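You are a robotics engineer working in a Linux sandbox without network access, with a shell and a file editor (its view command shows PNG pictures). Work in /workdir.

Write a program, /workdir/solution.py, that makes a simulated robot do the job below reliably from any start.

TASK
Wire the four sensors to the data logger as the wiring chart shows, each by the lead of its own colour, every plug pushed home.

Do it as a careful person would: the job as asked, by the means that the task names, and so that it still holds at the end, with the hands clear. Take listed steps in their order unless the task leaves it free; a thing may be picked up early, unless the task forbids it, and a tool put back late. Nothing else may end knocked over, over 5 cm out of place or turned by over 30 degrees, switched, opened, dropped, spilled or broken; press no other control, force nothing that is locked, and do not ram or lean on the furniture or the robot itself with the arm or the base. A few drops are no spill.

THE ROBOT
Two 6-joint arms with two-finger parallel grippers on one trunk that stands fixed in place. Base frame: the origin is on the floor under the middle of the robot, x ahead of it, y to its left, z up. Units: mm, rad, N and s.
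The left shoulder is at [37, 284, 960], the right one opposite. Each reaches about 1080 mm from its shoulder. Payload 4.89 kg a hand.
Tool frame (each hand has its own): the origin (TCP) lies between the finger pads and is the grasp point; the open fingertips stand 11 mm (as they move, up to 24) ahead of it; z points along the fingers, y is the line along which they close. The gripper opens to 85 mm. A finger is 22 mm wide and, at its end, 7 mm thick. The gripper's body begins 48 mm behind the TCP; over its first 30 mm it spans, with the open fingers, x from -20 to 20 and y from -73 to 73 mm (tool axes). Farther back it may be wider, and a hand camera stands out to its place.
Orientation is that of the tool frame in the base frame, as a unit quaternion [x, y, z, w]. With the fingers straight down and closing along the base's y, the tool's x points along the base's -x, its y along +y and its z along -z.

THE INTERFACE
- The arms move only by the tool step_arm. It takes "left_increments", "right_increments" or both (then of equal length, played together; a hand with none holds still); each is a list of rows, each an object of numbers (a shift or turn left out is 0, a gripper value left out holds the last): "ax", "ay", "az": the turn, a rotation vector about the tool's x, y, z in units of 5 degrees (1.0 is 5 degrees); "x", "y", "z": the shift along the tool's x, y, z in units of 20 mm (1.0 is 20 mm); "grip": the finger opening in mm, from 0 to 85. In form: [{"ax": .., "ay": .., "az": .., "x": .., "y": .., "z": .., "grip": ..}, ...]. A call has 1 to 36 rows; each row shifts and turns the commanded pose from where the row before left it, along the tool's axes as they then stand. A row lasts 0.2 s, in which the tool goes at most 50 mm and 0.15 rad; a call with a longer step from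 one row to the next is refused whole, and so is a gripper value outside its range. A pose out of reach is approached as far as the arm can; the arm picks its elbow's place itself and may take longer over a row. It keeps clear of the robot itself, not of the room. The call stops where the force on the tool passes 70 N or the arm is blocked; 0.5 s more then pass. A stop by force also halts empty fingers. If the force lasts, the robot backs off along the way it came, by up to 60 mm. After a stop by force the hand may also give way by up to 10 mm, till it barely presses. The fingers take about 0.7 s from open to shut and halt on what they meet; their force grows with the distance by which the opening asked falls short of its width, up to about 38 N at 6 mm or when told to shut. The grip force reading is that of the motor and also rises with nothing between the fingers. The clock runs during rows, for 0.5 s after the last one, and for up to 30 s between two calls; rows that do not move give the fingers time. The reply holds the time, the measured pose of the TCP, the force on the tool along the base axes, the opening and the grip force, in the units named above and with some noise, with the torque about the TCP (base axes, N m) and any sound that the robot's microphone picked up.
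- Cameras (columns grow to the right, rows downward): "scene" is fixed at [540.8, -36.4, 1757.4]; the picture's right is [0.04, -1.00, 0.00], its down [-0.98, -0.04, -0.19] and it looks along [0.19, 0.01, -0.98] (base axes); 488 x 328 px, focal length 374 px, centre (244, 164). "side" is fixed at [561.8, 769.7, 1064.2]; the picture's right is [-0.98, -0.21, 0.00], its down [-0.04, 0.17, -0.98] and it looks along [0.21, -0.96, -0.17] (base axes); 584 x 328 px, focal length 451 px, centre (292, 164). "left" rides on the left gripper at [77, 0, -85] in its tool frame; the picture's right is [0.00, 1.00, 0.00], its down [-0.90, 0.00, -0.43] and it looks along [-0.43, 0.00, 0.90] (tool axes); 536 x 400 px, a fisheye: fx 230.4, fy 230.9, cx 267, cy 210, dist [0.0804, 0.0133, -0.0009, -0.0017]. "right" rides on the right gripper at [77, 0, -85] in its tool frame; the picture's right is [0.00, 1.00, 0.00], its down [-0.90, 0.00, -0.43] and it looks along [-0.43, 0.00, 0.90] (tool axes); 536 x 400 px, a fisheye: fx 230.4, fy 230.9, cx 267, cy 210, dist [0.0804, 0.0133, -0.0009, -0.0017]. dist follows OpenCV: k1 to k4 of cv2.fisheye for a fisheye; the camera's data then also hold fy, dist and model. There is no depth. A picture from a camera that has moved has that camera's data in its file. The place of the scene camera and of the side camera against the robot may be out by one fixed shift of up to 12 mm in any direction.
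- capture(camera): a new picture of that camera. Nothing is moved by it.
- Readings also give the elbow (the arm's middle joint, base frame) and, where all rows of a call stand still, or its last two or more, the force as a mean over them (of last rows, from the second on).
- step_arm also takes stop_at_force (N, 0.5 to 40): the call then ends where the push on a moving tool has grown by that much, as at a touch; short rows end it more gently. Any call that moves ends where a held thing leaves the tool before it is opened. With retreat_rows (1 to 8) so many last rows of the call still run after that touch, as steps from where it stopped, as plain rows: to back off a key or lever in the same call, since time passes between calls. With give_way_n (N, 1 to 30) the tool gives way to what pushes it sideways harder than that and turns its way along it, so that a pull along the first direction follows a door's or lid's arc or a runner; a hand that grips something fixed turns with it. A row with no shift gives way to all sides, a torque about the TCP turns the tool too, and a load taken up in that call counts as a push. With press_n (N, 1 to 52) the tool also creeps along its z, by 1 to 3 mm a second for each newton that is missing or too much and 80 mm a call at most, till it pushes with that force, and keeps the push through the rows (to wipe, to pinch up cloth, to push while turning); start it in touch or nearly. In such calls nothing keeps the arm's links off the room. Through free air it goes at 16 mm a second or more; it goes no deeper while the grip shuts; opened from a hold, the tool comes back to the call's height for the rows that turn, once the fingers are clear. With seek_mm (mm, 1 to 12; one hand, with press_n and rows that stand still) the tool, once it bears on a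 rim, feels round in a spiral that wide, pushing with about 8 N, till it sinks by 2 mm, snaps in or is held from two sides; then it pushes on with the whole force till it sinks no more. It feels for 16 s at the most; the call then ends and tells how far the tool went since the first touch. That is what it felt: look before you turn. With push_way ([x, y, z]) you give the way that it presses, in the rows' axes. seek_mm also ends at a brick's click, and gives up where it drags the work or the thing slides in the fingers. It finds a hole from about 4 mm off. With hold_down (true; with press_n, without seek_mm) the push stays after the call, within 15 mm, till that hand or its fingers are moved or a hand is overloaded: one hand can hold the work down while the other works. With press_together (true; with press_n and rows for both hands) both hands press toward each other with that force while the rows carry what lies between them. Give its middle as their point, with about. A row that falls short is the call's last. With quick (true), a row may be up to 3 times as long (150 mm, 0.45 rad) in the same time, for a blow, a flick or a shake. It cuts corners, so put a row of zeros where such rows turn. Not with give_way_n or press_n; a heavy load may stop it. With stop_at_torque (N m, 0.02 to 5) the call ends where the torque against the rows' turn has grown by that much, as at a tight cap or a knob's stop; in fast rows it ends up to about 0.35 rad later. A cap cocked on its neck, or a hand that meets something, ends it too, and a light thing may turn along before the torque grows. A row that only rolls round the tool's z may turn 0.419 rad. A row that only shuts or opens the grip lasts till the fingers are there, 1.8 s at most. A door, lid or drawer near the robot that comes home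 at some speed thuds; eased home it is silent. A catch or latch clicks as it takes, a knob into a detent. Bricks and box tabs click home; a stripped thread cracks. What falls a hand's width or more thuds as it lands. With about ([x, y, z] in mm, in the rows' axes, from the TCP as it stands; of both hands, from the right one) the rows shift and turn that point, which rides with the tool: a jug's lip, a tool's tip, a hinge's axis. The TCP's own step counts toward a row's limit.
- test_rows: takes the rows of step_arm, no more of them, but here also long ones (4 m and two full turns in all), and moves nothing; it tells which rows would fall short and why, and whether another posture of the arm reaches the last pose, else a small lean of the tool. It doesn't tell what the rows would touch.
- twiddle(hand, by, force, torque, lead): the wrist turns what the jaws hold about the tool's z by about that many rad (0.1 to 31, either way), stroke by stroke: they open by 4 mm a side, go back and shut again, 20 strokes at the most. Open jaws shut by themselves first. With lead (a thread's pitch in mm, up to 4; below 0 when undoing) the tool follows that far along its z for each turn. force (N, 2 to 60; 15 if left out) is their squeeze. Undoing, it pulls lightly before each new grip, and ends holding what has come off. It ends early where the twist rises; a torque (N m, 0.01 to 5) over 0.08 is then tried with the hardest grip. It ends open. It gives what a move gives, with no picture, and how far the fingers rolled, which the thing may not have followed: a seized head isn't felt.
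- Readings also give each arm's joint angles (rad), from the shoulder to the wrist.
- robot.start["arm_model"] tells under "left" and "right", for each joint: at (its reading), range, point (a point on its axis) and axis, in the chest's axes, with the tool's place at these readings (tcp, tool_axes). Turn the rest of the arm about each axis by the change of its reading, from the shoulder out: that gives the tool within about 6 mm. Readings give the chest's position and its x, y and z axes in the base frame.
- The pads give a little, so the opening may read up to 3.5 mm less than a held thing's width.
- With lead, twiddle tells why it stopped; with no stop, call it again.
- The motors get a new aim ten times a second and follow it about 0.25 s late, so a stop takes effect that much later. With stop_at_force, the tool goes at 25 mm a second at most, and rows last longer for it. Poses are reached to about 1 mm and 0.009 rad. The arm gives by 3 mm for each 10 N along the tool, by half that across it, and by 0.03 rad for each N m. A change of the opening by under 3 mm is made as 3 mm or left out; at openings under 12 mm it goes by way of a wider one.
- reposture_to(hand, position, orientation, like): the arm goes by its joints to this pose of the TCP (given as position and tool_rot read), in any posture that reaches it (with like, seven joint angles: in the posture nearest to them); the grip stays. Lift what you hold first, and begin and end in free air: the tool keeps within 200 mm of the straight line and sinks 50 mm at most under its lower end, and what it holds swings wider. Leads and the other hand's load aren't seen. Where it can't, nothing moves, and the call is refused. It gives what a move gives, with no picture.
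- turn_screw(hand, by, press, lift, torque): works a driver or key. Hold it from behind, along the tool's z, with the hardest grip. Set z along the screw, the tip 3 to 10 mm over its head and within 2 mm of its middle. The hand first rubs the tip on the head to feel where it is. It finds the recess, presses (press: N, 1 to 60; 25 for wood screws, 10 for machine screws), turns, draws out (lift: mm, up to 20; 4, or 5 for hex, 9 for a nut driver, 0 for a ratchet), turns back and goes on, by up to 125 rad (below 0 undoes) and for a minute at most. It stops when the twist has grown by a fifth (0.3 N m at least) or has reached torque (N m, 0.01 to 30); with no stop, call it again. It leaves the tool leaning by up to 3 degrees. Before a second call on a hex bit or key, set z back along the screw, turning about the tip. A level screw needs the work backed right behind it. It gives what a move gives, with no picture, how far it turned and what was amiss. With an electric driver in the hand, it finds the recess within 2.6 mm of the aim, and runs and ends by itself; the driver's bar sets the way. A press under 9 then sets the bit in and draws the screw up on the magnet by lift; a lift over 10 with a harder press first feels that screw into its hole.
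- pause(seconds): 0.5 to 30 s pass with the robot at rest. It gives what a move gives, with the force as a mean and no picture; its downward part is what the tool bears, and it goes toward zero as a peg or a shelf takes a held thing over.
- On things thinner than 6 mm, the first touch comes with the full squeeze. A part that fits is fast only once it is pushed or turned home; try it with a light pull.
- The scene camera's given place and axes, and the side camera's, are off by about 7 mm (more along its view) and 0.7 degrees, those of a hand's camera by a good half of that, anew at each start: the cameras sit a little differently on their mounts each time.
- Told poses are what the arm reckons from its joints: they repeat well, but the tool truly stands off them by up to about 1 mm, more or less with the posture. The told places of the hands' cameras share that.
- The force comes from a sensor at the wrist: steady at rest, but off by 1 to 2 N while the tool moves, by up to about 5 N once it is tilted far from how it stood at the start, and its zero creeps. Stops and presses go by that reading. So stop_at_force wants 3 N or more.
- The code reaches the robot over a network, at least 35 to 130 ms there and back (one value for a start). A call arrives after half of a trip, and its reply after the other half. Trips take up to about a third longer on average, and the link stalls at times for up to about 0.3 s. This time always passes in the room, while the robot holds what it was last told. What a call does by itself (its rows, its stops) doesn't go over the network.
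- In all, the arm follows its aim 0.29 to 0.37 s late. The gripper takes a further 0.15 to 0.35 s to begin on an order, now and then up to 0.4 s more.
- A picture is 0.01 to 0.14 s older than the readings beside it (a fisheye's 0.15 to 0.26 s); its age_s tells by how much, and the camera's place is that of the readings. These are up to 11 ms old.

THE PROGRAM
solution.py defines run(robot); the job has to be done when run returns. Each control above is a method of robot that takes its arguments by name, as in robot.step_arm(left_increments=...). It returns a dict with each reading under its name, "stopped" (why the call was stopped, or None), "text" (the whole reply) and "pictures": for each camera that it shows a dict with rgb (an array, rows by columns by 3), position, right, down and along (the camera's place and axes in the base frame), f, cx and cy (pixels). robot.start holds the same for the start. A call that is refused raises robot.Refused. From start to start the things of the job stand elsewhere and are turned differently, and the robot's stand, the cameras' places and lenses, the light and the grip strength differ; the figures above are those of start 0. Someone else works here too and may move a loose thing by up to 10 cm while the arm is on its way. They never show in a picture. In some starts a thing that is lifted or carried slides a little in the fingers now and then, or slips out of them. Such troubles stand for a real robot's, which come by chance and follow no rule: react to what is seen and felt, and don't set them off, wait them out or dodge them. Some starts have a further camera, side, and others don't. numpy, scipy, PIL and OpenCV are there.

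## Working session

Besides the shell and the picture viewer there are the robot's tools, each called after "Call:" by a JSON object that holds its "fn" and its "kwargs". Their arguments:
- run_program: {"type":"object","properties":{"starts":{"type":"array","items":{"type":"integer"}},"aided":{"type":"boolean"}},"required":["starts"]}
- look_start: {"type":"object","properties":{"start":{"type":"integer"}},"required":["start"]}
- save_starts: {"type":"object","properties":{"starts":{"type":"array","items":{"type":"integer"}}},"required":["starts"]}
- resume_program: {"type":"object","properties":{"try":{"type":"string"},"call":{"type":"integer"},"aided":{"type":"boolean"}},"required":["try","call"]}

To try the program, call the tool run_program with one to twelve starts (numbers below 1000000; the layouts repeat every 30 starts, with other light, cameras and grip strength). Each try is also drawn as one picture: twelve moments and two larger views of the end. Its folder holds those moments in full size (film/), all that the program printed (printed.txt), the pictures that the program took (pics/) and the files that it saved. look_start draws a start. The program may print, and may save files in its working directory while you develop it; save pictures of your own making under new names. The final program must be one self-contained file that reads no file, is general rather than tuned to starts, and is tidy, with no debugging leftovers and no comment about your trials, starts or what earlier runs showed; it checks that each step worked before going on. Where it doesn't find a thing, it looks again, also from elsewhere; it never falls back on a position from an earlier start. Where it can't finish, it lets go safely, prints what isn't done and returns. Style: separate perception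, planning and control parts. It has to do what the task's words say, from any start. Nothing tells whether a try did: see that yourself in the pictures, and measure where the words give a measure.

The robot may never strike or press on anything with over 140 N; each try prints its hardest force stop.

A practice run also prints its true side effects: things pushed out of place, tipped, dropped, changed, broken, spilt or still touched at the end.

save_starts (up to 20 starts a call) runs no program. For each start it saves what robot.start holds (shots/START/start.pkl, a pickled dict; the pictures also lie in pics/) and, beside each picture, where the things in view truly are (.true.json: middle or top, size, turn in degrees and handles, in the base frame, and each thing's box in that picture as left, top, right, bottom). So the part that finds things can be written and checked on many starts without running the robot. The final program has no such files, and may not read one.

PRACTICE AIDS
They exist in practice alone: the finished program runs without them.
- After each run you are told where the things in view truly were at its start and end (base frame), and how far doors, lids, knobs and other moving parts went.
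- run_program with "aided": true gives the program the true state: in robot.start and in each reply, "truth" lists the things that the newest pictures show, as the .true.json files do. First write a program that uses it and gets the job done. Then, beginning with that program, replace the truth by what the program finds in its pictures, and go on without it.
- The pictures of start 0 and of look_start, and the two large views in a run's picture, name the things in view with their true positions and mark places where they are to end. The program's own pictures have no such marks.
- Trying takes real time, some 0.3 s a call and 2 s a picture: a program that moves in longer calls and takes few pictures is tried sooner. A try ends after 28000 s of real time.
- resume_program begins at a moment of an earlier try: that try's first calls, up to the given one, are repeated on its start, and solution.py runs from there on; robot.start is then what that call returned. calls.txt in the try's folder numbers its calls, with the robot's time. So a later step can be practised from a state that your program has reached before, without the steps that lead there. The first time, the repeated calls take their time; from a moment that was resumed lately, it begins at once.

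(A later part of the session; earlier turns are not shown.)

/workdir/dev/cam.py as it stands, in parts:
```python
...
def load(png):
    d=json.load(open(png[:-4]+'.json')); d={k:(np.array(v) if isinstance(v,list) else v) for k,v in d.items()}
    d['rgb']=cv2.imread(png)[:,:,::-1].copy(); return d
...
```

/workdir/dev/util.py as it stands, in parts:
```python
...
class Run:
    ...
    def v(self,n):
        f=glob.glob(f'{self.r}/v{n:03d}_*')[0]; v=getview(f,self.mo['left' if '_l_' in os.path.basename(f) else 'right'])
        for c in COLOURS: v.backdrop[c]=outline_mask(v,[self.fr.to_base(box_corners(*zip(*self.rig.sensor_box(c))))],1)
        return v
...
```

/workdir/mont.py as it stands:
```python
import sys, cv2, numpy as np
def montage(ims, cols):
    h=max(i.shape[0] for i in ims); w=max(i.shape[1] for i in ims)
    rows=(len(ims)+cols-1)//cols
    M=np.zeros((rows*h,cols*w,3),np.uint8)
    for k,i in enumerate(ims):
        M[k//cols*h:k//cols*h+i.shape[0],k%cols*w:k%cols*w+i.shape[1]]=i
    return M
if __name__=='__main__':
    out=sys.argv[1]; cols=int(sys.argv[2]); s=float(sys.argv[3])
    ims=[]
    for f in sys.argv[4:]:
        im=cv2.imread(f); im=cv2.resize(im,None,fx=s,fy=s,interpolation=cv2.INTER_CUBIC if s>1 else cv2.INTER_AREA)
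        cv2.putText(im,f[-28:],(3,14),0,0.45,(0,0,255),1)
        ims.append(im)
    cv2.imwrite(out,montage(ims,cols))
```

Call:
{"fn": "run_program", "kwargs": {"starts": [150,153,156,157,158,159,160,161], "aided": true}}

```text
start 150: the program ran to its end; ended at 823 s after 311 calls; force stops 0; side effects: none; picture: runs/012_start150/film.png
truly, at the start (base frame, mm): red lead middle [681.0, -321.0, 743.0]; red plug middle [675.0, -203.0, 747.0], turned -1.0 degrees; red plug middle [717.0, -208.0, 747.0], turned 172.0 degrees; yellow lead middle [752.0, 112.0, 743.0]; yellow plug middle [769.0, -5.0, 747.0], turned 19.0 degrees; yellow plug middle [808.0, 8.0, 747.0], turned -170.0 degrees; blue lead middle [648.0, 111.0, 743.0]; blue plug middle [639.0, -6.0, 747.0], turned 7.0 degrees; blue plug middle [680.0, -2.0, 747.0], turned -176.0 degrees; green lead middle [783.0, -268.0, 743.0]; green plug middle [754.0, -154.0, 747.0], turned 19.0 degrees; green plug middle [796.0, -151.0, 747.0], turned -177.0 degrees; sieve lid middle [710.0, 445.0, 754.0], turned -90.0 degrees; cell head middle [800.0, -500.0, 765.0], turned -90.0 degrees; bleed cap middle [690.0, -585.0, 752.0], turned -90.0 degrees; black sieve middle [825.0, 445.0, 756.0], turned -110.0 degrees
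truly, at the end (base frame, mm): red lead middle [759.0, 102.0, 771.0]; red plug middle [834.0, -42.0, 785.0], turned -47.0 degrees; red plug middle [835.0, 242.0, 785.0], turned 87.0 degrees; yellow lead middle [725.0, 103.0, 759.0]; yellow plug middle [835.0, 60.0, 785.0], turned 121.0 degrees; yellow plug middle [835.0, 149.0, 785.0], turned 90.0 degrees; blue lead middle [723.0, -156.0, 760.0]; blue plug middle [834.0, -199.0, 784.0], turned -96.0 degrees; blue plug middle [834.0, -111.0, 784.0], turned 96.0 degrees; green lead middle [752.0, -148.0, 763.0]; green plug middle [834.0, -8.0, 785.0], turned 72.0 degrees; green plug middle [833.0, -293.0, 785.0], turned 90.0 degrees; sieve lid middle [710.0, 445.0, 754.0], turned -90.0 degrees; teal sieve middle [705.0, 560.0, 756.0], turned -98.0 degrees; bleed cap middle [690.0, -585.0, 752.0], turned -90.0 degrees; cell head middle [800.0, -500.0, 765.0], turned -90.0 degrees
All four sensors are wired.

start 153: the program ran to its end; ended at 871 s after 312 calls; force stops 0; side effects: none; picture: runs/012_start153/film.png
truly, at the start (base frame, mm): red lead middle [660.0, -127.0, 743.0]; red plug middle [659.0, -10.0, 747.0], turned -4.0 degrees; red plug middle [700.0, -17.0, 747.0], turned 170.0 degrees; yellow lead middle [821.0, 254.0, 743.0]; yellow plug middle [782.0, 145.0, 747.0], turned -14.0 degrees; yellow plug middle [822.0, 134.0, 747.0], turned 163.0 degrees; blue lead middle [709.0, 313.0, 743.0]; blue plug middle [668.0, 202.0, 747.0], turned -9.0 degrees; blue plug middle [709.0, 195.0, 747.0], turned 169.0 degrees; green lead middle [817.0, -114.0, 743.0]; green plug middle [766.0, -19.0, 747.0], turned -147.0 degrees; green plug middle [800.0, 5.0, 747.0], turned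 -146.0 degrees; sieve lid middle [710.0, 495.0, 754.0], turned -90.0 degrees; black sieve middle [825.0, 495.0, 756.0], turned -110.0 degrees; teal sieve middle [705.0, 610.0, 756.0], turned -98.0 degrees; yellow sieve middle [818.0, 615.0, 756.0], turned -92.0 degrees
truly, at the end (base frame, mm): red lead middle [751.0, 147.0, 766.0]; red plug middle [835.0, 293.0, 785.0], turned 76.0 degrees; red plug middle [835.0, 8.0, 785.0], turned -71.0 degrees; yellow lead middle [724.0, 148.0, 759.0]; yellow plug middle [834.0, 110.0, 785.0], turned 91.0 degrees; yellow plug middle [835.0, 199.0, 785.0], turned 91.0 degrees; blue lead middle [723.0, -104.0, 761.0]; blue plug middle [835.0, -149.0, 785.0], turned 108.0 degrees; blue plug middle [834.0, -61.0, 785.0], turned 89.0 degrees; green lead middle [752.0, -96.0, 773.0]; green plug middle [834.0, 42.0, 785.0], turned 79.0 degrees; green plug middle [835.0, -243.0, 785.0], turned 91.0 degrees; sieve lid middle [710.0, 495.0, 754.0], turned -90.0 degrees; bleed cap middle [690.0, -535.0, 752.0], turned -90.0 degrees; sheathed clay specimen middle [710.0, -605.0, 778.0], turned -90.0 degrees; cell head middle [800.0, -450.0, 765.0], turned -90.0 degrees
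All four sensors are wired.

start 156: the program ran to its end; ended at 797 s after 284 calls; force stops 0; side effects: none; picture: runs/012_start156/film.png
truly, at the start (base frame, mm): red lead middle [725.0, -161.0, 743.0]; red plug middle [658.0, -64.0, 747.0], turned 30.0 degrees; red plug middle [697.0, -47.0, 747.0], turned -157.0 degrees; yellow lead middle [755.0, 190.0, 743.0]; yellow plug middle [771.0, 75.0, 747.0], turned -52.0 degrees; yellow plug middle [814.0, 85.0, 747.0], turned -164.0 degrees; blue lead middle [753.0, 179.0, 746.0]; blue plug middle [675.0, 93.0, 747.0], turned 150.0 degrees; blue plug middle [710.0, 66.0, 747.0], turned 150.0 degrees; green lead middle [816.0, -150.0, 743.0]; green plug middle [769.0, -47.0, 747.0], turned -159.0 degrees; green plug middle [808.0, -31.0, 747.0], turned -158.0 degrees; sieve lid middle [710.0, 495.0, 754.0], turned -90.0 degrees; black sieve middle [825.0, 495.0, 756.0], turned -110.0 degrees; teal sieve middle [705.0, 610.0, 756.0], turned -98.0 degrees
truly, at the end (base frame, mm): red lead middle [751.0, 148.0, 768.0]; red plug middle [835.0, 292.0, 786.0], turned -93.0 degrees; red plug middle [833.0, 8.0, 784.0], turned -87.0 degrees; yellow lead middle [724.0, 156.0, 759.0]; yellow plug middle [834.0, 110.0, 785.0], turned 34.0 degrees; yellow plug middle [835.0, 199.0, 785.0], turned 92.0 degrees; blue lead middle [723.0, -102.0, 761.0]; blue plug middle [833.0, -149.0, 785.0], turned -90.0 degrees; blue plug middle [835.0, -60.0, 785.0], turned 90.0 degrees; green lead middle [753.0, -98.0, 763.0]; green plug middle [835.0, 42.0, 785.0], turned 90.0 degrees; green plug middle [835.0, -243.0, 785.0], turned 89.0 degrees; sieve lid middle [710.0, 495.0, 754.0], turned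 -90.0 degrees; bleed cap middle [690.0, -535.0, 752.0], turned -90.0 degrees; sheathed clay specimen middle [710.0, -605.0, 778.0], turned -90.0 degrees; cell head middle [800.0, -450.0, 765.0], turned -90.0 degrees
All four sensors are wired.

start 157: the program ran to its end; ended at 859 s after 318 calls; force stops 0; side effects: none; picture: runs/012_start157/film.png
truly, at the start (base frame, mm): red lead middle [633.0, -179.0, 742.0]; red plug middle [662.0, -64.0, 746.0], turned -25.0 degrees; red plug middle [700.0, -82.0, 746.0], turned -25.0 degrees; yellow lead middle [817.0, 220.0, 743.0]; yellow plug middle [773.0, 119.0, 747.0], turned -26.0 degrees; yellow plug middle [810.0, 101.0, 747.0], turned 153.0 degrees; blue lead middle [720.0, 190.0, 743.0]; blue plug middle [686.0, 77.0, 747.0], turned -5.0 degrees; blue plug middle [728.0, 72.0, 747.0], turned 172.0 degrees; green lead middle [815.0, -123.0, 743.0]; green plug middle [764.0, -22.0, 747.0], turned -157.0 degrees; green plug middle [802.0, -4.0, 747.0], turned -155.0 degrees; sieve lid middle [710.0, 445.0, 754.0], turned -90.0 degrees
truly, at the end (base frame, mm): red lead middle [758.0, 101.0, 773.0]; red plug middle [835.0, -42.0, 785.0], turned -87.0 degrees; red plug middle [833.0, 243.0, 785.0], turned 88.0 degrees; yellow lead middle [725.0, 92.0, 760.0]; yellow plug middle [833.0, 60.0, 785.0], turned 90.0 degrees; yellow plug middle [835.0, 149.0, 785.0], turned 91.0 degrees; blue lead middle [723.0, -156.0, 761.0]; blue plug middle [835.0, -199.0, 785.0], turned 147.0 degrees; blue plug middle [835.0, -111.0, 785.0], turned 91.0 degrees; green lead middle [752.0, -149.0, 762.0]; green plug middle [834.0, -9.0, 784.0], turned -83.0 degrees; green plug middle [835.0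, -293.0, 785.0], turned 88.0 degrees; sieve lid middle [710.0, 445.0, 754.0], turned -90.0 degrees; teal sieve middle [705.0, 560.0, 756.0], turned -98.0 degrees; bleed cap middle [690.0, -585.0, 752.0], turned -90.0 degrees; cell head middle [800.0, -500.0, 765.0], turned -90.0 degrees
All four sensors are wired.

start 158: the program ran to its end; ended at 767 s after 284 calls; force stops 0; side effects: none; picture: runs/012_start158/film.png
truly, at the start (base frame, mm): red lead middle [649.0, -156.0, 743.0]; red plug middle [660.0, -39.0, 747.0], turned -11.0 degrees; red plug middle [701.0, -51.0, 747.0], turned 164.0 degrees; yellow lead middle [735.0, 191.0, 743.0]; yellow plug middle [739.0, 73.0, 747.0], turned 13.0 degrees; yellow plug middle [780.0, 82.0, 747.0], turned -176.0 degrees; blue lead middle [665.0, 157.0, 743.0]; blue plug middle [638.0, 42.0, 747.0], turned -2.0 degrees; blue plug middle [680.0, 40.0, 747.0], turned 176.0 degrees; green lead middle [785.0, -265.0, 743.0]; green plug middle [743.0, -155.0, 747.0], turned 26.0 degrees; green plug middle [784.0, -147.0, 747.0], turned -170.0 degrees
truly, at the end (base frame, mm): red lead middle [760.0, 102.0, 773.0]; red plug middle [834.0, -42.0, 785.0], turned -78.0 degrees; red plug middle [835.0, 243.0, 784.0], turned 85.0 degrees; yellow lead middle [724.0, 103.0, 759.0]; yellow plug middle [835.0, 60.0, 785.0], turned 99.0 degrees; yellow plug middle [833.0, 149.0, 785.0], turned 90.0 degrees; blue lead middle [723.0, -155.0, 760.0]; blue plug middle [834.0, -199.0, 784.0], turned -96.0 degrees; blue plug middle [835.0, -110.0, 784.0], turned 93.0 degrees; green lead middle [753.0, -149.0, 761.0]; green plug middle [835.0, -9.0, 784.0], turned 37.0 degrees; green plug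 middle [835.0, -293.0, 785.0], turned 88.0 degrees; sieve lid middle [710.0, 445.0, 754.0], turned -90.0 degrees; teal sieve middle [705.0, 560.0, 756.0], turned -98.0 degrees; bleed cap middle [690.0, -585.0, 752.0], turned -90.0 degrees; cell head middle [800.0, -500.0, 765.0], turned -90.0 degrees
All four sensors are wired.

start 159: the program ran to its end; ended at 751 s after 280 calls; force stops 0; side effects: none; picture: runs/012_start159/film.png
truly, at the start (base frame, mm): red lead middle [644.0, -206.0, 743.0]; red plug middle [641.0, -88.0, 747.0], turned -3.0 degrees; red plug middle [682.0, -94.0, 747.0], turned 171.0 degrees; yellow lead middle [774.0, 176.0, 743.0]; yellow plug middle [766.0, 58.0, 747.0], turned 7.0 degrees; yellow plug middle [808.0, 63.0, 747.0], turned 178.0 degrees; blue lead middle [673.0, 217.0, 743.0]; blue plug middle [645.0, 103.0, 747.0], turned -2.0 degrees; blue plug middle [687.0, 100.0, 747.0], turned 175.0 degrees; green lead middle [812.0, -143.0, 743.0]; green plug middle [769.0, -34.0, 747.0], turned 26.0 degrees; green plug middle [810.0, -26.0, 747.0], turned -170.0 degrees; cell head middle [800.0, -500.0, 765.0], turned -90.0 degrees; bleed cap middle [690.0, -585.0, 752.0], turned -90.0 degrees; sieve lid middle [710.0, 445.0, 754.0], turned -90.0 degrees
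truly, at the end (base frame, mm): red lead middle [754.0, 102.0, 777.0]; red plug middle [835.0, -42.0, 785.0], turned -82.0 degrees; red plug middle [835.0, 243.0, 785.0], turned 89.0 degrees; yellow lead middle [723.0, 103.0, 760.0]; yellow plug middle [834.0, 60.0, 784.0], turned -95.0 degrees; yellow plug middle [834.0, 148.0, 784.0], turned 94.0 degrees; blue lead middle [723.0, -153.0, 761.0]; blue plug middle [835.0, -199.0, 785.0], turned -92.0 degrees; blue plug middle [835.0, -110.0, 785.0], turned 92.0 degrees; green lead middle [753.0, -150.0, 761.0]; green plug middle [834.0, -9.0, 784.0], turned -84.0 degrees; green plug middle [834.0, -293.0, 785.0], turned -112.0 degrees; sieve lid middle [710.0, 445.0, 754.0], turned -90.0 degrees; teal sieve middle [705.0, 560.0, 756.0], turned -98.0 degrees; bleed cap middle [690.0, -585.0, 752.0], turned -90.0 degrees; cell head middle [800.0, -500.0, 765.0], turned -90.0 degrees
All four sensors are wired.

start 160: the program ran to its end; ended at 780 s after 275 calls; force stops 0; side effects: none; picture: runs/012_start160/film.png
truly, at the start (base frame, mm): red lead middle [729.0, -156.0, 743.0]; red plug middle [663.0, -59.0, 747.0], turned 30.0 degrees; red plug middle [702.0, -42.0, 747.0], turned -157.0 degrees; yellow lead middle [819.0, 189.0, 743.0]; yellow plug middle [786.0, 76.0, 747.0], turned -7.0 degrees; yellow plug middle [827.0, 71.0, 747.0], turned 153.0 degrees; blue lead middle [679.0, 180.0, 743.0]; blue plug middle [665.0, 64.0, 747.0], turned 5.0 degrees; blue plug middle [707.0, 66.0, 747.0], turned -178.0 degrees; green lead middle [808.0, -269.0, 743.0]; green plug middle [753.0, -172.0, 747.0], turned 30.0 degrees; green plug middle [790.0, -152.0, 747.0], turned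 -151.0 degrees
truly, at the end (base frame, mm): red lead middle [753.0, 99.0, 776.0]; red plug middle [835.0, -42.0, 785.0], turned 128.0 degrees; red plug middle [835.0, 243.0, 785.0], turned 90.0 degrees; yellow lead middle [723.0, 102.0, 761.0]; yellow plug middle [835.0, 60.0, 785.0], turned 93.0 degrees; yellow plug middle [835.0, 148.0, 785.0], turned 90.0 degrees; blue lead middle [722.0, -156.0, 762.0]; blue plug middle [835.0, -199.0, 785.0], turned -90.0 degrees; blue plug middle [833.0, -110.0, 785.0], turned 111.0 degrees; green lead middle [753.0, -150.0, 761.0]; green plug middle [835.0, -9.0, 785.0], turned -89.0 degrees; green plug middle [835.0, -293.0, 785.0], turned 89.0 degrees; sieve lid middle [710.0, 445.0, 754.0], turned -90.0 degrees; teal sieve middle [705.0, 560.0, 756.0], turned -98.0 degrees; bleed cap middle [690.0, -585.0, 752.0], turned -90.0 degrees; cell head middle [800.0, -500.0, 765.0], turned -90.0 degrees
All four sensors are wired.

start 161: the program ran to its end; ended at 882 s after 327 calls; force stops 0; side effects: none; picture: runs/012_start161/film.png
truly, at the start (base frame, mm): red lead middle [639.0, -240.0, 743.0]; red plug middle [669.0, -126.0, 747.0], turned -25.0 degrees; red plug middle [707.0, -144.0, 747.0], turned -24.0 degrees; yellow lead middle [823.0, 207.0, 743.0]; yellow plug middle [775.0, 111.0, 747.0], turned -34.0 degrees; yellow plug middle [810.0, 87.0, 747.0], turned 145.0 degrees; blue lead middle [629.0, 229.0, 742.0]; blue plug middle [652.0, 114.0, 746.0], turned -158.0 degrees; blue plug middle [691.0, 130.0, 746.0], turned -158.0 degrees; green lead middle [742.0, -140.0, 743.0]; green plug middle [722.0, -24.0, 747.0], turned 15.0 degrees; green plug middle [764.0, -24.0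, 747.0], turned 178.0 degrees; cell head middle [800.0, -450.0, 765.0], turned -90.0 degrees; bleed cap middle [690.0, -535.0, 752.0], turned -90.0 degrees; sieve lid middle [710.0, 495.0, 754.0], turned -90.0 degrees; sheathed clay specimen middle [710.0, -605.0, 778.0], turned -90.0 degrees
truly, at the end (base frame, mm): red lead middle [760.0, 152.0, 773.0]; red plug middle [835.0, 8.0, 785.0], turned -101.0 degrees; red plug middle [834.0, 292.0, 785.0], turned 89.0 degrees; yellow lead middle [727.0, 134.0, 760.0]; yellow plug middle [834.0, 110.0, 785.0], turned -93.0 degrees; yellow plug middle [835.0, 199.0, 785.0], turned -90.0 degrees; blue lead middle [724.0, -107.0, 761.0]; blue plug middle [835.0, -149.0, 785.0], turned 94.0 degrees; blue plug middle [835.0, -60.0, 785.0], turned 90.0 degrees; green lead middle [754.0, -102.0, 762.0]; green plug middle [835.0, 42.0, 785.0], turned -90.0 degrees; green plug middle [835.0, -243.0, 785.0], turned -87.0 degrees; sieve lid middle [710.0, 495.0, 754.0], turned -90.0 degrees; bleed cap middle [690.0, -535.0, 752.0], turned -90.0 degrees; sheathed clay specimen middle [710.0, -605.0, 778.0], turned -90.0 degrees; cell head middle [800.0, -450.0, 765.0], turned -90.0 degrees
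All four sensors are wired.
```

```bash
cd /workdir; python3 dev/brief.py '012_*'; python3 dev/pushes.py sum '012_*'
```

```text
== 012_start150 8 actions 810.1 s
  v29 wire y[-149 244] h54 (L,20,0,0,27) yellow closer
== 012_start153 9 actions 857.1 s
  v71 pull g[-219 -14 2] h-90 (L,10,0,0,24,0) g[-220 125 2] h-90  {stop pull} !! a move was stopped (stopped in row 8 (left hand): the force on
  v76 wire g[-204 -51] h-82 (R,20,0,0,27) green ring None
== 012_start156 8 actions 784.7 s
  v55 wire g[-159 -133] h-52 (R,20,0,0,27) green ring None
== 012_start157 10 actions 846.0 s
  v62 move r[-152 -70] h42 (L,30,-9,-24,31) r[-150 -0] h90  hover mis 0.38 !! the lead is not where it was
  v67 pull r[-216 -142 2] h58 (R,10,0,0,24,0) r[-209 -282 2] h58  raised 1.7
== 012_start158 8 actions 753.6 s
== 012_start159 8 actions 737.8 s
== 012_start160 8 actions 766.3 s
== 012_start161 10 actions 867.7 s
  v41 clear b[-158 104] h-68 (L,20,0,0,27) b[-125 -0] h-90 
  v46 move y[-131 223] h46 (L,20,0,0,27) y[-150 270] h90 
012_start150 raised -0.0 prior [-0.3 -0.2 -0.5] est [-0.2  0.4 -0.5] sd [0.5 0.3 0.4] ring [-0.1 -0. ] first -6.5 adv 1.4(min 0.5) last 0.8 N max 38 Fyz [-1.   3.6] [1.3 1.4]
012_start153 raised -0.2 prior [0.8 0.  0.2] est [1.8 0.6 0.2] sd [0.5 0.3 0.3] ring [-0.   0.1] first -6.1 adv 1.6(min 0.5) last 1.1 N max 30 Fyz [2.  4.4] [4.7 0.9]
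012_start156 raised -0.2 prior [0.2 0.2 0. ] est [ 1.1  0.1 -0. ] sd [1.  0.4 0.6] ring [ 0.  -0.1] first -6.0 adv 1.4(min 0.7) last 0.7 N max 30 Fyz [-0.2  5. ] [4.2 1.6]
012_start157 raised -0.0 prior [0.4 0.7 0.1] est [-0.   0.8  0.1] sd [0.7 0.7 0.3] ring [0.1 0.1] first -6.4 adv 1.7(min 0.9) last 0.2 N max 30 Fyz [0.  4.2] [2.9 1.3]
012_start158 raised 0.4 prior [-0.2  0.1  0.3] est [-1.2  0.5  0.3] sd [1.  0.3 0.9] ring [-0.1  0.1] first -7.4 adv 1.8(min 0.6) last 0.7 N max 38 Fyz [-0.2  2.6] [3.1 1.9]
012_start159 raised 0.2 prior [0.2 0.1 0.6] est [-0.6  0.   0.6] sd [0.8 0.3 1. ] ring [-0.2  0.3] first -7.1 adv 2.3(min 1.2) last 1.1 N max 46 Fyz [1.5 4. ] [4.4 1.1]
012_start160 raised -0.2 prior [ 0.  -0.4  0.3] est [ 1.1 -0.6  0.3] sd [0.5 0.4 0.6] ring [-0.1  0.1] first -5.8 adv 1.4(min 0.8) last 0.8 N max 30 Fyz [2.  3.2] [2.  1.1]
012_start161 raised -0.5 prior [-0.4 -0.4  0.6] est [ 0.8 -0.1  0.6] sd [0.8 0.5 0.4] ring [-0.2  0.1] first -5.5 adv 2.2(min 1.0) last 1.4 N max 30 Fyz [0.2 3. ] [2.1 1.1]
```

View /workdir/runs/012_start161/film.png

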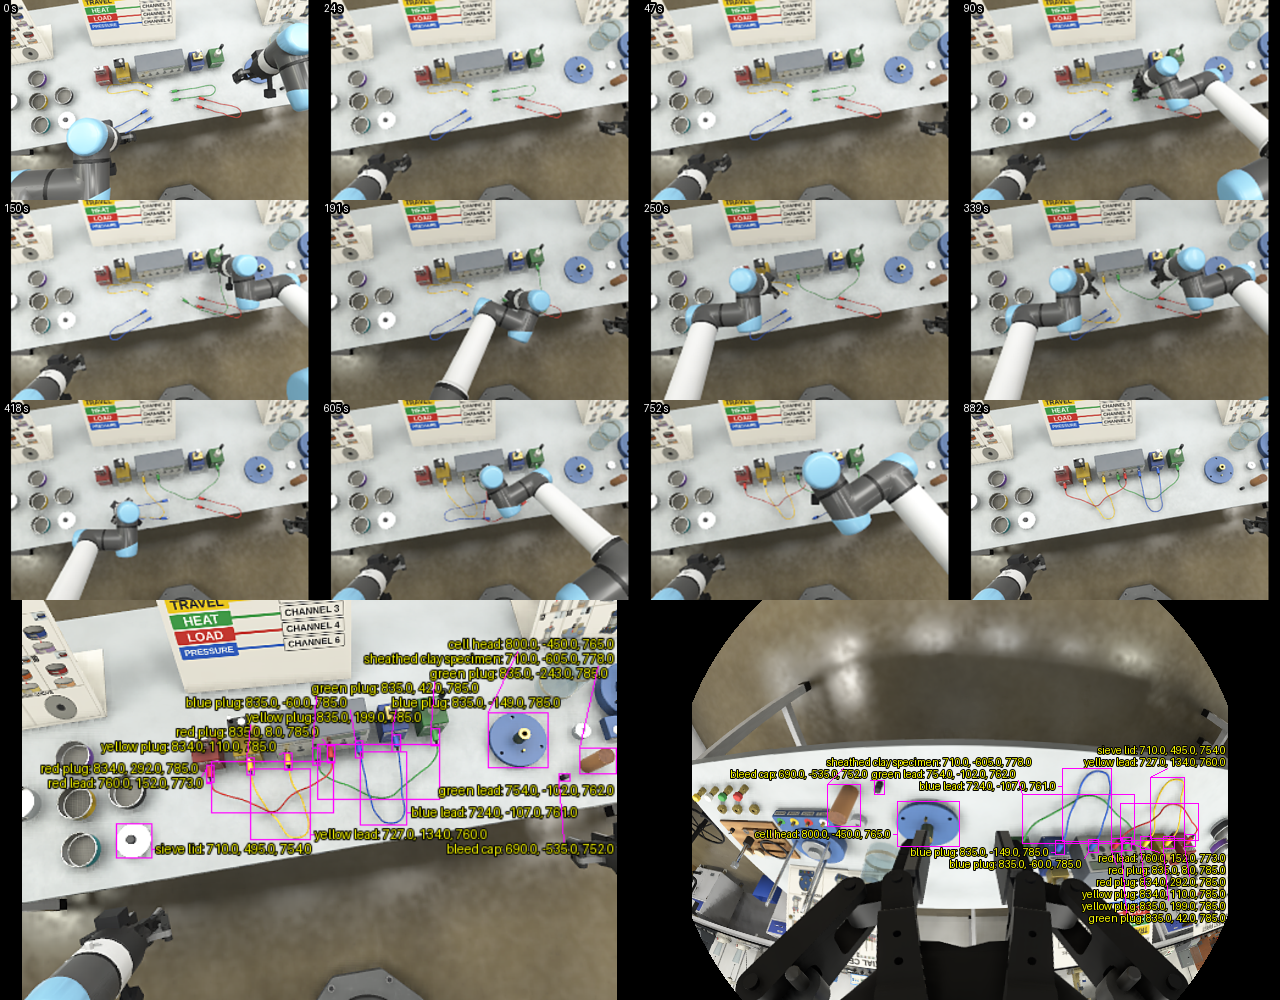

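```bash
cd /workdir; cat > dev/seat.py <<'E'
from util import *
import re
for name in sys.argv[1:]:
  for r in sorted(glob.glob(f'/workdir/runs/*{name}')):
    R=Run(r); hist={}
    for f in sorted(glob.glob(r+'/v[0-9]*look_over*.pkl')):
        d=pickle.load(open(f,'rb'))
        for t in d['truth'] or []:
            if 'plug' in t['name'] and t['centre'][2]>775 and t['centre'][0]>825:
                k=min(R.so,key=lambda n:abs(R.so[n][1]-t['centre'][1]))
                h=hist.setdefault(k,[]); c=tuple(t['centre'])
                if not h or h[-1]!=c: h.append(c)
    print(r[-12:],' | '.join(f"{k}:"+','.join(f'{c[0]:.1f}' for c in h) for k,h in hist.items()))
E
python3 dev/seat.py '012_*' '011_*'; python3 dev/pushes.py all '012_start156'; grep -n "press\|ease" runs/012_start156/log.txt | cut -c1-220 | head -40
```

```text
012_start150 1:835.0 | yellow:835.0 | 4:834.0 | red:835.0,835.0 | 3:834.0 | green:833.0 | blue:834.0 | 6:834.0
012_start153 blue:835.0,835.0 | 6:835.0,834.0,834.0 | 1:834.0 | yellow:835.0 | red:835.0 | 4:835.0 | 3:835.0,834.0,834.0 | green:835.0
012_start156 1:835.0,834.0 | yellow:835.0,835.0 | 4:833.0 | red:835.0 | 3:835.0 | green:835.0 | 6:835.0 | blue:833.0
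012_start157 3:834.0,834.0 | green:835.0 | blue:835.0 | 6:835.0 | 1:833.0 | yellow:835.0 | 4:835.0 | red:833.0
012_start158 1:835.0 | yellow:833.0 | 3:835.0,835.0 | green:835.0 | 4:834.0,834.0 | red:835.0 | blue:834.0 | 6:835.0
012_start159 3:834.0,834.0 | green:834.0,834.0 | blue:835.0 | 6:835.0,835.0 | 1:834.0 | yellow:834.0 | 4:835.0 | red:835.0
012_start160 green:835.0 | 3:835.0 | 6:833.0 | blue:835.0 | 1:835.0 | yellow:835.0 | 4:835.0,835.0 | red:835.0
012_start161 green:835.0 | 3:835.0 | 1:834.0 | yellow:835.0 | 4:835.0 | red:834.0,834.0 | blue:835.0 | 6:835.0
011_start151 3:834.0,834.0 | green:835.0 | 1:835.0,835.0,835.0 | yellow:835.0 | 6:835.0 | blue:835.0 | 4:834.0,834.0 | red:835.0
011_start152 1:885.0 | yellow:885.0 | 3:885.0 | green:885.0
011_start154 1:885.0,885.0 | yellow:885.0 | 4:885.0 | red:884.0,884.0 | green:883.0 | 3:885.0 | 6:885.0 | blue:885.0
011_start155 3:885.0 | green:885.0 | blue:884.0,884.0 | 6:885.0 | 1:885.0 | yellow:885.0 | 4:885.0,885.0 | red:884.0
011_start162 1:834.0 | yellow:834.0 | 4:835.0 | red:835.0,835.0 | 3:835.0 | green:835.0 | 6:835.0 | blue:835.0
011_start166 1:835.0 | yellow:835.0 | green:834.0,834.0 | 3:834.0 | 4:835.0 | red:833.0,833.0 | 6:834.0 | blue:835.0
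  v27 l 1 prior [ 2.1  0.3 -1.1] est [ 2.8  0.1 -1.1] ring [-0.5 -0.4] x [-3.2 -2.9 -2.   2.6] N 22.0 F [-15.9   3.5   3.7] 
  v34 l yellow prior [-0.2 -0.3 -0.1] est [ 1.2 -0.7 -0.1] ring [-0.4 -0.3] x [-6.4 -6.2 -4.8 -3.4  1.1] N 30.0 F [-27.5   5.    6. ] 
  v41 l 4 prior [-0.1  0.2  0.2] est [1.1 0.  0.2] ring [-0.4 -0.1] x [-6.4 -5.9 -4.5 -1. ] N 22.0 F [-14.7   5.    3.3] 
  v48 l red prior [ 0.4  0.2 -0.8] est [ 2.6  0.  -0.8] ring [-0.4 -0.4] x [-4.1 -3.6 -2.4  1.7] N 22.0 F [-20.    0.1   3.3] 
  v55 r 3 prior [-0.7  0.4 -0.1] est [ 1.2  0.4 -0.1] ring [0.6 0.2] x [-4.6 -3.8 -2.1  1. ] N 22.0 F [-21.7  -4.2   4.3] 
  v62 r green prior [0.3 0.4 1.1] est [-0.4  0.2  1. ] ring [nan nan] x [-8.2 -7.4 -6.  -2.6  0.2] N 30.0 F [-30.2  -1.8   7.1] 
  v69 r 6 prior [-0.4  0.2  0.3] est [0.3 0.2 0.3] ring [0.7 0.2] x [-6.2 -5.6 -4.9 -1.5  1. ] N 30.0 F [-31.1  -7.    7.8] 
  v76 r blue prior [0.2 0.6 0.6] est [0.3 0.7 0.5] ring [0.7 0.3] x [-8.5 -6.9 -4.6 -0.7] N 22.0 F [-13.6  -2.5   4.8] 
012_start156 raised -0.2 prior [0.2 0.2 0. ] est [ 1.1  0.1 -0. ] sd [1.  0.4 0.6] ring [ 0.  -0.1] first -6.0 adv 1.4(min 0.7) last 0.7 N max 30 Fyz [-0.2  5. ] [4.2 1.6]
11:[ 157.6 v23]     step ['press', 'feel_hole'] {'press_n': 6.0} [820.1 109.6 805.7] [ 0.1 19.3  0.5] F [-7.5, 2.1, 3.2] o 13.6 
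12:[ 159.4 v23]     step ['press', 'feel_hole'] {'press_n': 14.0} [821.  109.4 805.9] [ 0.1 19.1  0.6] F [-12.7, 3.4, 4.5] o 13.6 
13:[ 161.2 v23]     step ['press', 'push_home'] {'press_n': 22.0} [825.6 109.3 805.7] [ 0.1 18.9  0.6] F [-15.9, 3.5, 3.7] o 13.6 heard: snap
22:[ 226.8 v30]     step ['press', 'feel_hole'] {'press_n': 6.0} [816.6 198.7 805.6] [ 0.1 19.6 -0.4] F [-5.2, 0.8, 1.7] o 12.8 
23:[ 228.7 v30]     step ['press', 'feel_hole'] {'press_n': 14.0} [818.  198.5 805.4] [ 0.1 19.3 -0.2] F [-11.4, 2.2, 3.1] o 12.8 
24:[ 230.4 v30]     step ['press', 'push_home'] {'press_n': 22.0} [819.4 198.3 805.5] [ 0.2 19.  -0.2] F [-21.3, 3.5, 5.6] o 12.8 
25:[ 232.3 v30]     step ['press', 'push_home'] {'press_n': 30.0} [823.9 198.5 805.6] [ 0.1 18.6 -0.1] F [-27.5, 5.0, 6.0] o 12.8 heard: snap
34:[ 339.9 v37]     step ['press', 'feel_hole'] {'press_n': 6.0} [819.5   7.7 804.2] [ 0.  13.6  0.1] F [-6.7, 4.5, 1.5] o 12.3 
35:[ 341.8 v37]     step ['press', 'feel_hole'] {'press_n': 14.0} [820.9   7.6 804.3] [ 0.  13.4  0.2] F [-13.7, 4.0, 3.0] o 12.3 
36:[ 343.6 v37]     step ['press', 'push_home'] {'press_n': 22.0} [824.4   7.7 804.5] [ 0.  13.3  0.2] F [-14.7, 5.0, 3.3] o 12.3 heard: snap
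46:[ 408.3 v44]     step ['press', 'feel_hole'] {'press_n': 6.0} [818.7 292.3 805.6] [ 0.4 20.6  0.3] F [-6.8, 0.3, 1.9] o 12.8 
47:[ 410.1 v44]     step ['press', 'feel_hole'] {'press_n': 14.0} [819.9 292.2 805.8] [ 0.3 20.3  0.2] F [-11.7, -0.8, 2.1] o 12.8 
48:[ 411.9 v44]     step ['press', 'push_home'] {'press_n': 22.0} [824.  292.1 805.7] [ 0.2 20.   0.3] F [-20.0, 0.1, 3.3] o 12.8 heard: snap
58:[ 507.9 v51]     step ['press', 'feel_hole'] {'press_n': 6.0} [820.9  42.5 805.1] [ 0.1 14.1 -0.2] F [-6.6, -2.2, 2.0] o 12.8 
59:[ 509.7 v51]     step ['press', 'feel_hole'] {'press_n': 14.0} [822.6  42.4 805.3] [ 0.1 13.9 -0.2] F [-10.4, -2.3, 2.9] o 12.8 
60:[ 511.5 v51]     step ['press', 'push_home'] {'press_n': 22.0} [825.7  42.3 805.6] [ 0.3 13.6 -0.5] F [-21.7, -4.2, 4.3] o 12.8 heard: snap
70:[ 577.1 v58]     step ['press', 'feel_hole'] {'press_n': 6.0} [ 817.2 -243.1  804.8] [ 0.1 19.6  0.3] F [-4.9, -1.4, 3.5] o 12.3 
71:[ 578.9 v58]     step ['press', 'feel_hole'] {'press_n': 14.0} [ 818.6 -243.   805. ] [ 0.1 19.2  0.3] F [-12.1, -0.9, 5.1] o 12.3 
72:[ 580.7 v58]     step ['press', 'push_home'] {'press_n': 22.0} [ 822.  -243.   805.4] [ 0.2 19.   0.3] F [-15.7, -1.2, 5.5] o 12.3 
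73:[ 582.6 v58]     step ['press', 'push_home'] {'press_n': 30.0} [ 824.8 -242.8  806.1] [ 0.  18.1  0.1] F [-30.2, -1.8, 7.1] o 12.3 heard: snap
83:[ 688.0 v65]     step ['press', 'feel_hole'] {'press_n': 6.0} [818.9 -60.2 806.5] [-0.  14.1  0. ] F [-6.2, -2.7, 2.2] o 12.8 
84:[ 689.8 v65]     step ['press', 'feel_hole'] {'press_n': 14.0} [819.6 -60.2 807. ] [-0.  13.7  0. ] F [-12.7, -3.3, 3.6] o 12.8 
85:[ 691.6 v65]     step ['press', 'push_home'] {'press_n': 22.0} [823.  -60.1 806.8] [-0.  13.6  0. ] F [-16.1, -3.1, 5.0] o 12.8 
86:[ 693.4 v65]     step ['press', 'push_home'] {'press_n': 30.0} [825.5 -59.8 806.5] [-0.1 13.  -0.2] F [-31.1, -7.0, 7.8] o 12.8 heard: snap
95:[ 762.0 v72]     step ['press', 'feel_hole'] {'press_n': 6.0} [ 817.2 -148.4  806.4] [-0.2 19.   0.3] F [-5.3, -2.0, 3.6] o 12.8 
96:[ 763.8 v72]     step ['press', 'feel_hole'] {'press_n': 14.0} [ 819.5 -148.5  806.5] [-0.2 18.6  0.3] F [-12.4, -3.4, 5.3] o 12.8 
97:[ 765.6 v72]     step ['press', 'push_home'] {'press_n': 22.0} [ 823.4 -148.6  806.6] [-0.1 18.8  0.1] F [-13.6, -2.5, 4.8] o 12.8 heard: snap
```

```bash
cd /workdir; python3 dev/pushes.py all '012_start159' '012_start150'; grep -n -A12 "ACTION pull" runs/012_start153/log.txt | cut -c1-260; grep -n -B1 -A14 "ACTION move" runs/012_start157/log.txt | cut -c1-260
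```

```text
  v27 r 3 prior [-1.   0.4 -0.2] est [-1.4  0.1 -0.3] ring [ 0.  -0.4] x [-7.8 -7.4 -6.2 -3.6 -2.5  0.5  4.6] N 46.0 F [-43.6  -6.6   3.5] 
  v34 r green prior [ 1.2  0.  -0.4] est [ 0.9 -0.1 -0.5] ring [-0.3  0. ] x [-4.3 -3.9 -2.4  1.7] N 22.0 F [-20.1  -0.8   2.1] 
  v41 r blue prior [ 0.2  0.7 -0.7] est [-0.1  0.5 -0.7] ring [-0.1 -0.2] x [-9.3 -6.7 -3.6  1. ] N 22.0 F [-17.4   0.    3. ] 
  v48 l 6 prior [0.3 0.  1.3] est [-0.9 -0.1  1.3] ring [-0.2  0.6] x [-10.   -7.8  -5.2  -0.3] N 22.0 F [-18.3   6.4   5.9] 
  v55 l 1 prior [1.  0.4 2. ] est [-1.4  0.5  2. ] ring [0.1 0.9] x [-8.5 -7.7 -6.4 -4.5 -1.5  3.2] N 38.0 F [-34.8   6.    4.7] 
  v62 l yellow prior [ 0.1 -0.2  1.7] est [-1.4 -0.2  1.7] ring [-0.4  0.5] x [-6.1 -5.3 -2.1] N 14.0 F [-8.2  1.4  4.3] 
  v69 l 4 prior [ 0.9 -0.1  0. ] est [ 0.4 -0.2  0. ] ring [-0.1  0.6] x [-5.6 -4.8 -3.5  1.1] N 22.0 F [-20.5   7.    3.9] 
  v76 l red prior [-1.  -0.2  1. ] est [-0.8 -0.3  1.1] ring [-0.4  0.7] x [-5.4 -4.7 -0.5] N 14.0 F [-7.5 -1.1  4.3] 
012_start159 raised 0.2 prior [0.2 0.1 0.6] est [-0.6  0.   0.6] sd [0.8 0.3 1. ] ring [-0.2  0.3] first -7.1 adv 2.3(min 1.2) last 1.1 N max 46 Fyz [1.5 4. ] [4.4 1.1]
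  v29 l 1 prior [-2.4 -0.6 -0.8] est [ 0.3  0.1 -0.8] ring [ 0.2 -0.5] x [-4.7 -3.9 -2.7  1.5] N 22.0 F [-20.5   0.1   3.6] 
  v44 l yellow prior [-0.4  0.1 -0.9] est [-0.7  0.9 -0.9] ring [ 0.4 -1.2] x [-9.5 -7.3 -4.4  0.1] N 22.0 F [-17.6   0.2   5.8] 
  v51 r 4 prior [ 1.7 -0.1  0.1] est [0.5 0.2 0.1] ring [-0.2  0.8] x [-4.8 -4.5 -3.4  1.1] N 22.0 F [-14.7  -2.5   4. ] 
  v58 l red prior [-2.2 -0.7 -0.3] est [ 0.3  0.  -0.3] ring [ 0.1 -1.2] x [-7.8 -7.6 -6.2 -3.1 -0.3] N 30.0 F [-29.3  -0.2   4.6] 
  v65 r 3 prior [ 1.4  0.  -0.2] est [-0.5  0.3 -0.3] ring [-0.1  0.8] x [-5.8 -5.4 -4.9 -0.5] N 22.0 F [-14.2  -2.3   3.3] 
  v72 r green prior [-0.7  0.3 -0.1] est [-0.9  0.7 -0.1] ring [-0.8  0.8] x [-5.7 -5.6 -4.3 -0.9] N 22.0 F [-14.7  -0.9   1.9] 
  v79 r blue prior [ 0.2  0.2 -0.6] est [ 0.   0.6 -0.6] ring [-0.4  0.7] x [-6.9 -7.  -5.2 -3.3  0.4  5.5] N 38.0 F [-32.6  -2.9   4.5] 
  v86 l 6 prior [-0.2 -0.7 -0.9] est [-0.8  0.4 -1. ] ring [ 0.2 -0.6] x [-6.8 -5.8 -5.2 -0.4] N 22.0 F [-15.1   0.6   1.2] 
012_start150 raised -0.0 prior [-0.3 -0.2 -0.5] est [-0.2  0.4 -0.5] sd [0.5 0.3 0.4] ring [-0.1 -0. ] first -6.5 adv 1.4(min 0.5) last 0.8 N max 38 Fyz [-1.   3.6] [1.3 1.4]
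85:[ 726.2 v71] ACTION pull g[-219.1  -14.5    2. ] h-90 ('left', 10.0, 0.0, 0.0, 24.0, 0.0) g[-220.   125.5    2. ] h-90 
86-[ 748.7 v72]   close_in shift [0. 0. 0.] raised -0.2
87-[ 750.5 v72]   picked 2.4 [ 0.5 -0.  25.3] p10
88-[ 756.9 v72]     step ['pull', 'perform'] {'stop_at_force': 8.0} [633.5 128.9 784.3] [-89.9  10.2   0.6] F [7.0, -2.7, -0.9] o 2.9 stopped in row 8 (left hand): the force on the tool changed by as much
89-[ 769.0 v72]   TROUBLE a move was stopped (stopped in row 8 (left hand): the force on the tool changed by as much as was asked; the commanded pose now lies on the row's line, as far along as the tool got)
90-[ 780.4 v76] scene (6s) calls 280 g[-204.1  -51.1    7. ] h-82 filled ['blue', 6, 1, 'yellow', 'red', 4, 3] 
91-[ 780.4 v76] ACTION wire g[-204.1  -51.1    7. ] h-82 ('right', 20.0, 0.0, 0.0, 27.0, -3.0) green 
92-[ 803.6 v77]   close_in shift [-1.  -0.2 -0. ] raised -0.6
93-[ 805.2 v77]   picked 12.5 [-2.7  0.  22.9] p20
94-[ 818.7 v78]   in hand [-2.7  0.  22.9] -> [-4.5  0.3 23.6] mis 0.05 truth [-3.6 -0.6 23.3]
95-[ 822.0 v79]   ring None
96-[ 826.3 v79]   push to [ 822.9 -242.4  805.3] [-0.1 20.3  0. ]
97-[ 830.7 v79]     step ['feel_hole', 'insert'] {'stop_at_force': 5.0} [ 816.4 -242.7  805.2] [-0.2 20.5 -0.3] F [2.9, -0.5, 0.1] o 12.5 stopped in row 7 (right hand): the force on the tool changed by as muc
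71-[ 578.4 v62] scene (7s) calls 223 r[-152.4  -70.     7. ] h42 r[-137.8  -71.3    7. ] h52 X[7] filled [3, 'green', 'blue', 6, 1, 'yellow'] 
72:[ 578.4 v62] ACTION move r[-152.4  -70.     7. ] h42 ('left', 30.0, -9.0, -24.0, 31.0, -3.0) r[-150.   -0.    7.] h90 
73-[ 595.1 v63]   hover mis 0.38
74-[ 601.1 v63]   TROUBLE the lead is not where it was
75-[ 610.5 v67] scene (7s) calls 234 r[-152.4  -70.3    7. ] h42 r[-137.7  -71.3    7. ] h52 X[7] filled [3, 'green', 'blue', 6, 1, 'yellow'] 
76-[ 610.5 v67] ACTION pull r[-216.2 -142.4    2. ] h58 ('right', 10.0, 0.0, 0.0, 24.0, 0.0) r[-209.8 -282.2    2. ] h58 
77-[ 632.0 v68]   close_in shift [ 0.4 -0.3  0. ] raised 1.7
78-[ 633.7 v68]   picked 1.6 [ 0.7  0.  26. ] p10
79-[ 664.3 v72] scene (5s) calls 255 r[-159.7 -165.3    7. ] h83 X[3] r[-214.5 -173.9    7. ] h93 filled [3, 'green', 'blue', 6, 1, 'yellow'] 
80-[ 664.3 v72] ACTION wire r[-214.5 -173.9    7. ] h93 ('right', 20.0, 0.0, 0.0, 20.0, -3.0) 4 aloft r[ -91.1 -212.3  467. ] h35
81-[ 684.1 v73]   close_in shift [-0.6 -0.4 -0. ] raised -0.1
82-[ 685.6 v73]   picked 13.5 [-3.9  0.  23.6] p20
83-[ 731.2 v74]   in hand [-3.9 -0.  23.6] -> [-3.8 -0.  23.6] mis 0.03 truth [-4.1 -0.6 24.3]
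84-[ 732.7 v75]   ring [ 0.  -0.6 -0. ]
85-[ 736.8 v75]   push to [822.8 -42.3 805.7] [ 0.  19.7  0. ]
86-[ 741.2 v75]     step ['feel_hole', 'insert'] {'stop_at_force': 5.0} [817.2 -42.7 805.6] [ 0.1 19.8 -0.1] F [2.6, 0.4, -0.7] o 13.5 stopped in row 8 (right hand): the force on the tool changed by as muc
```

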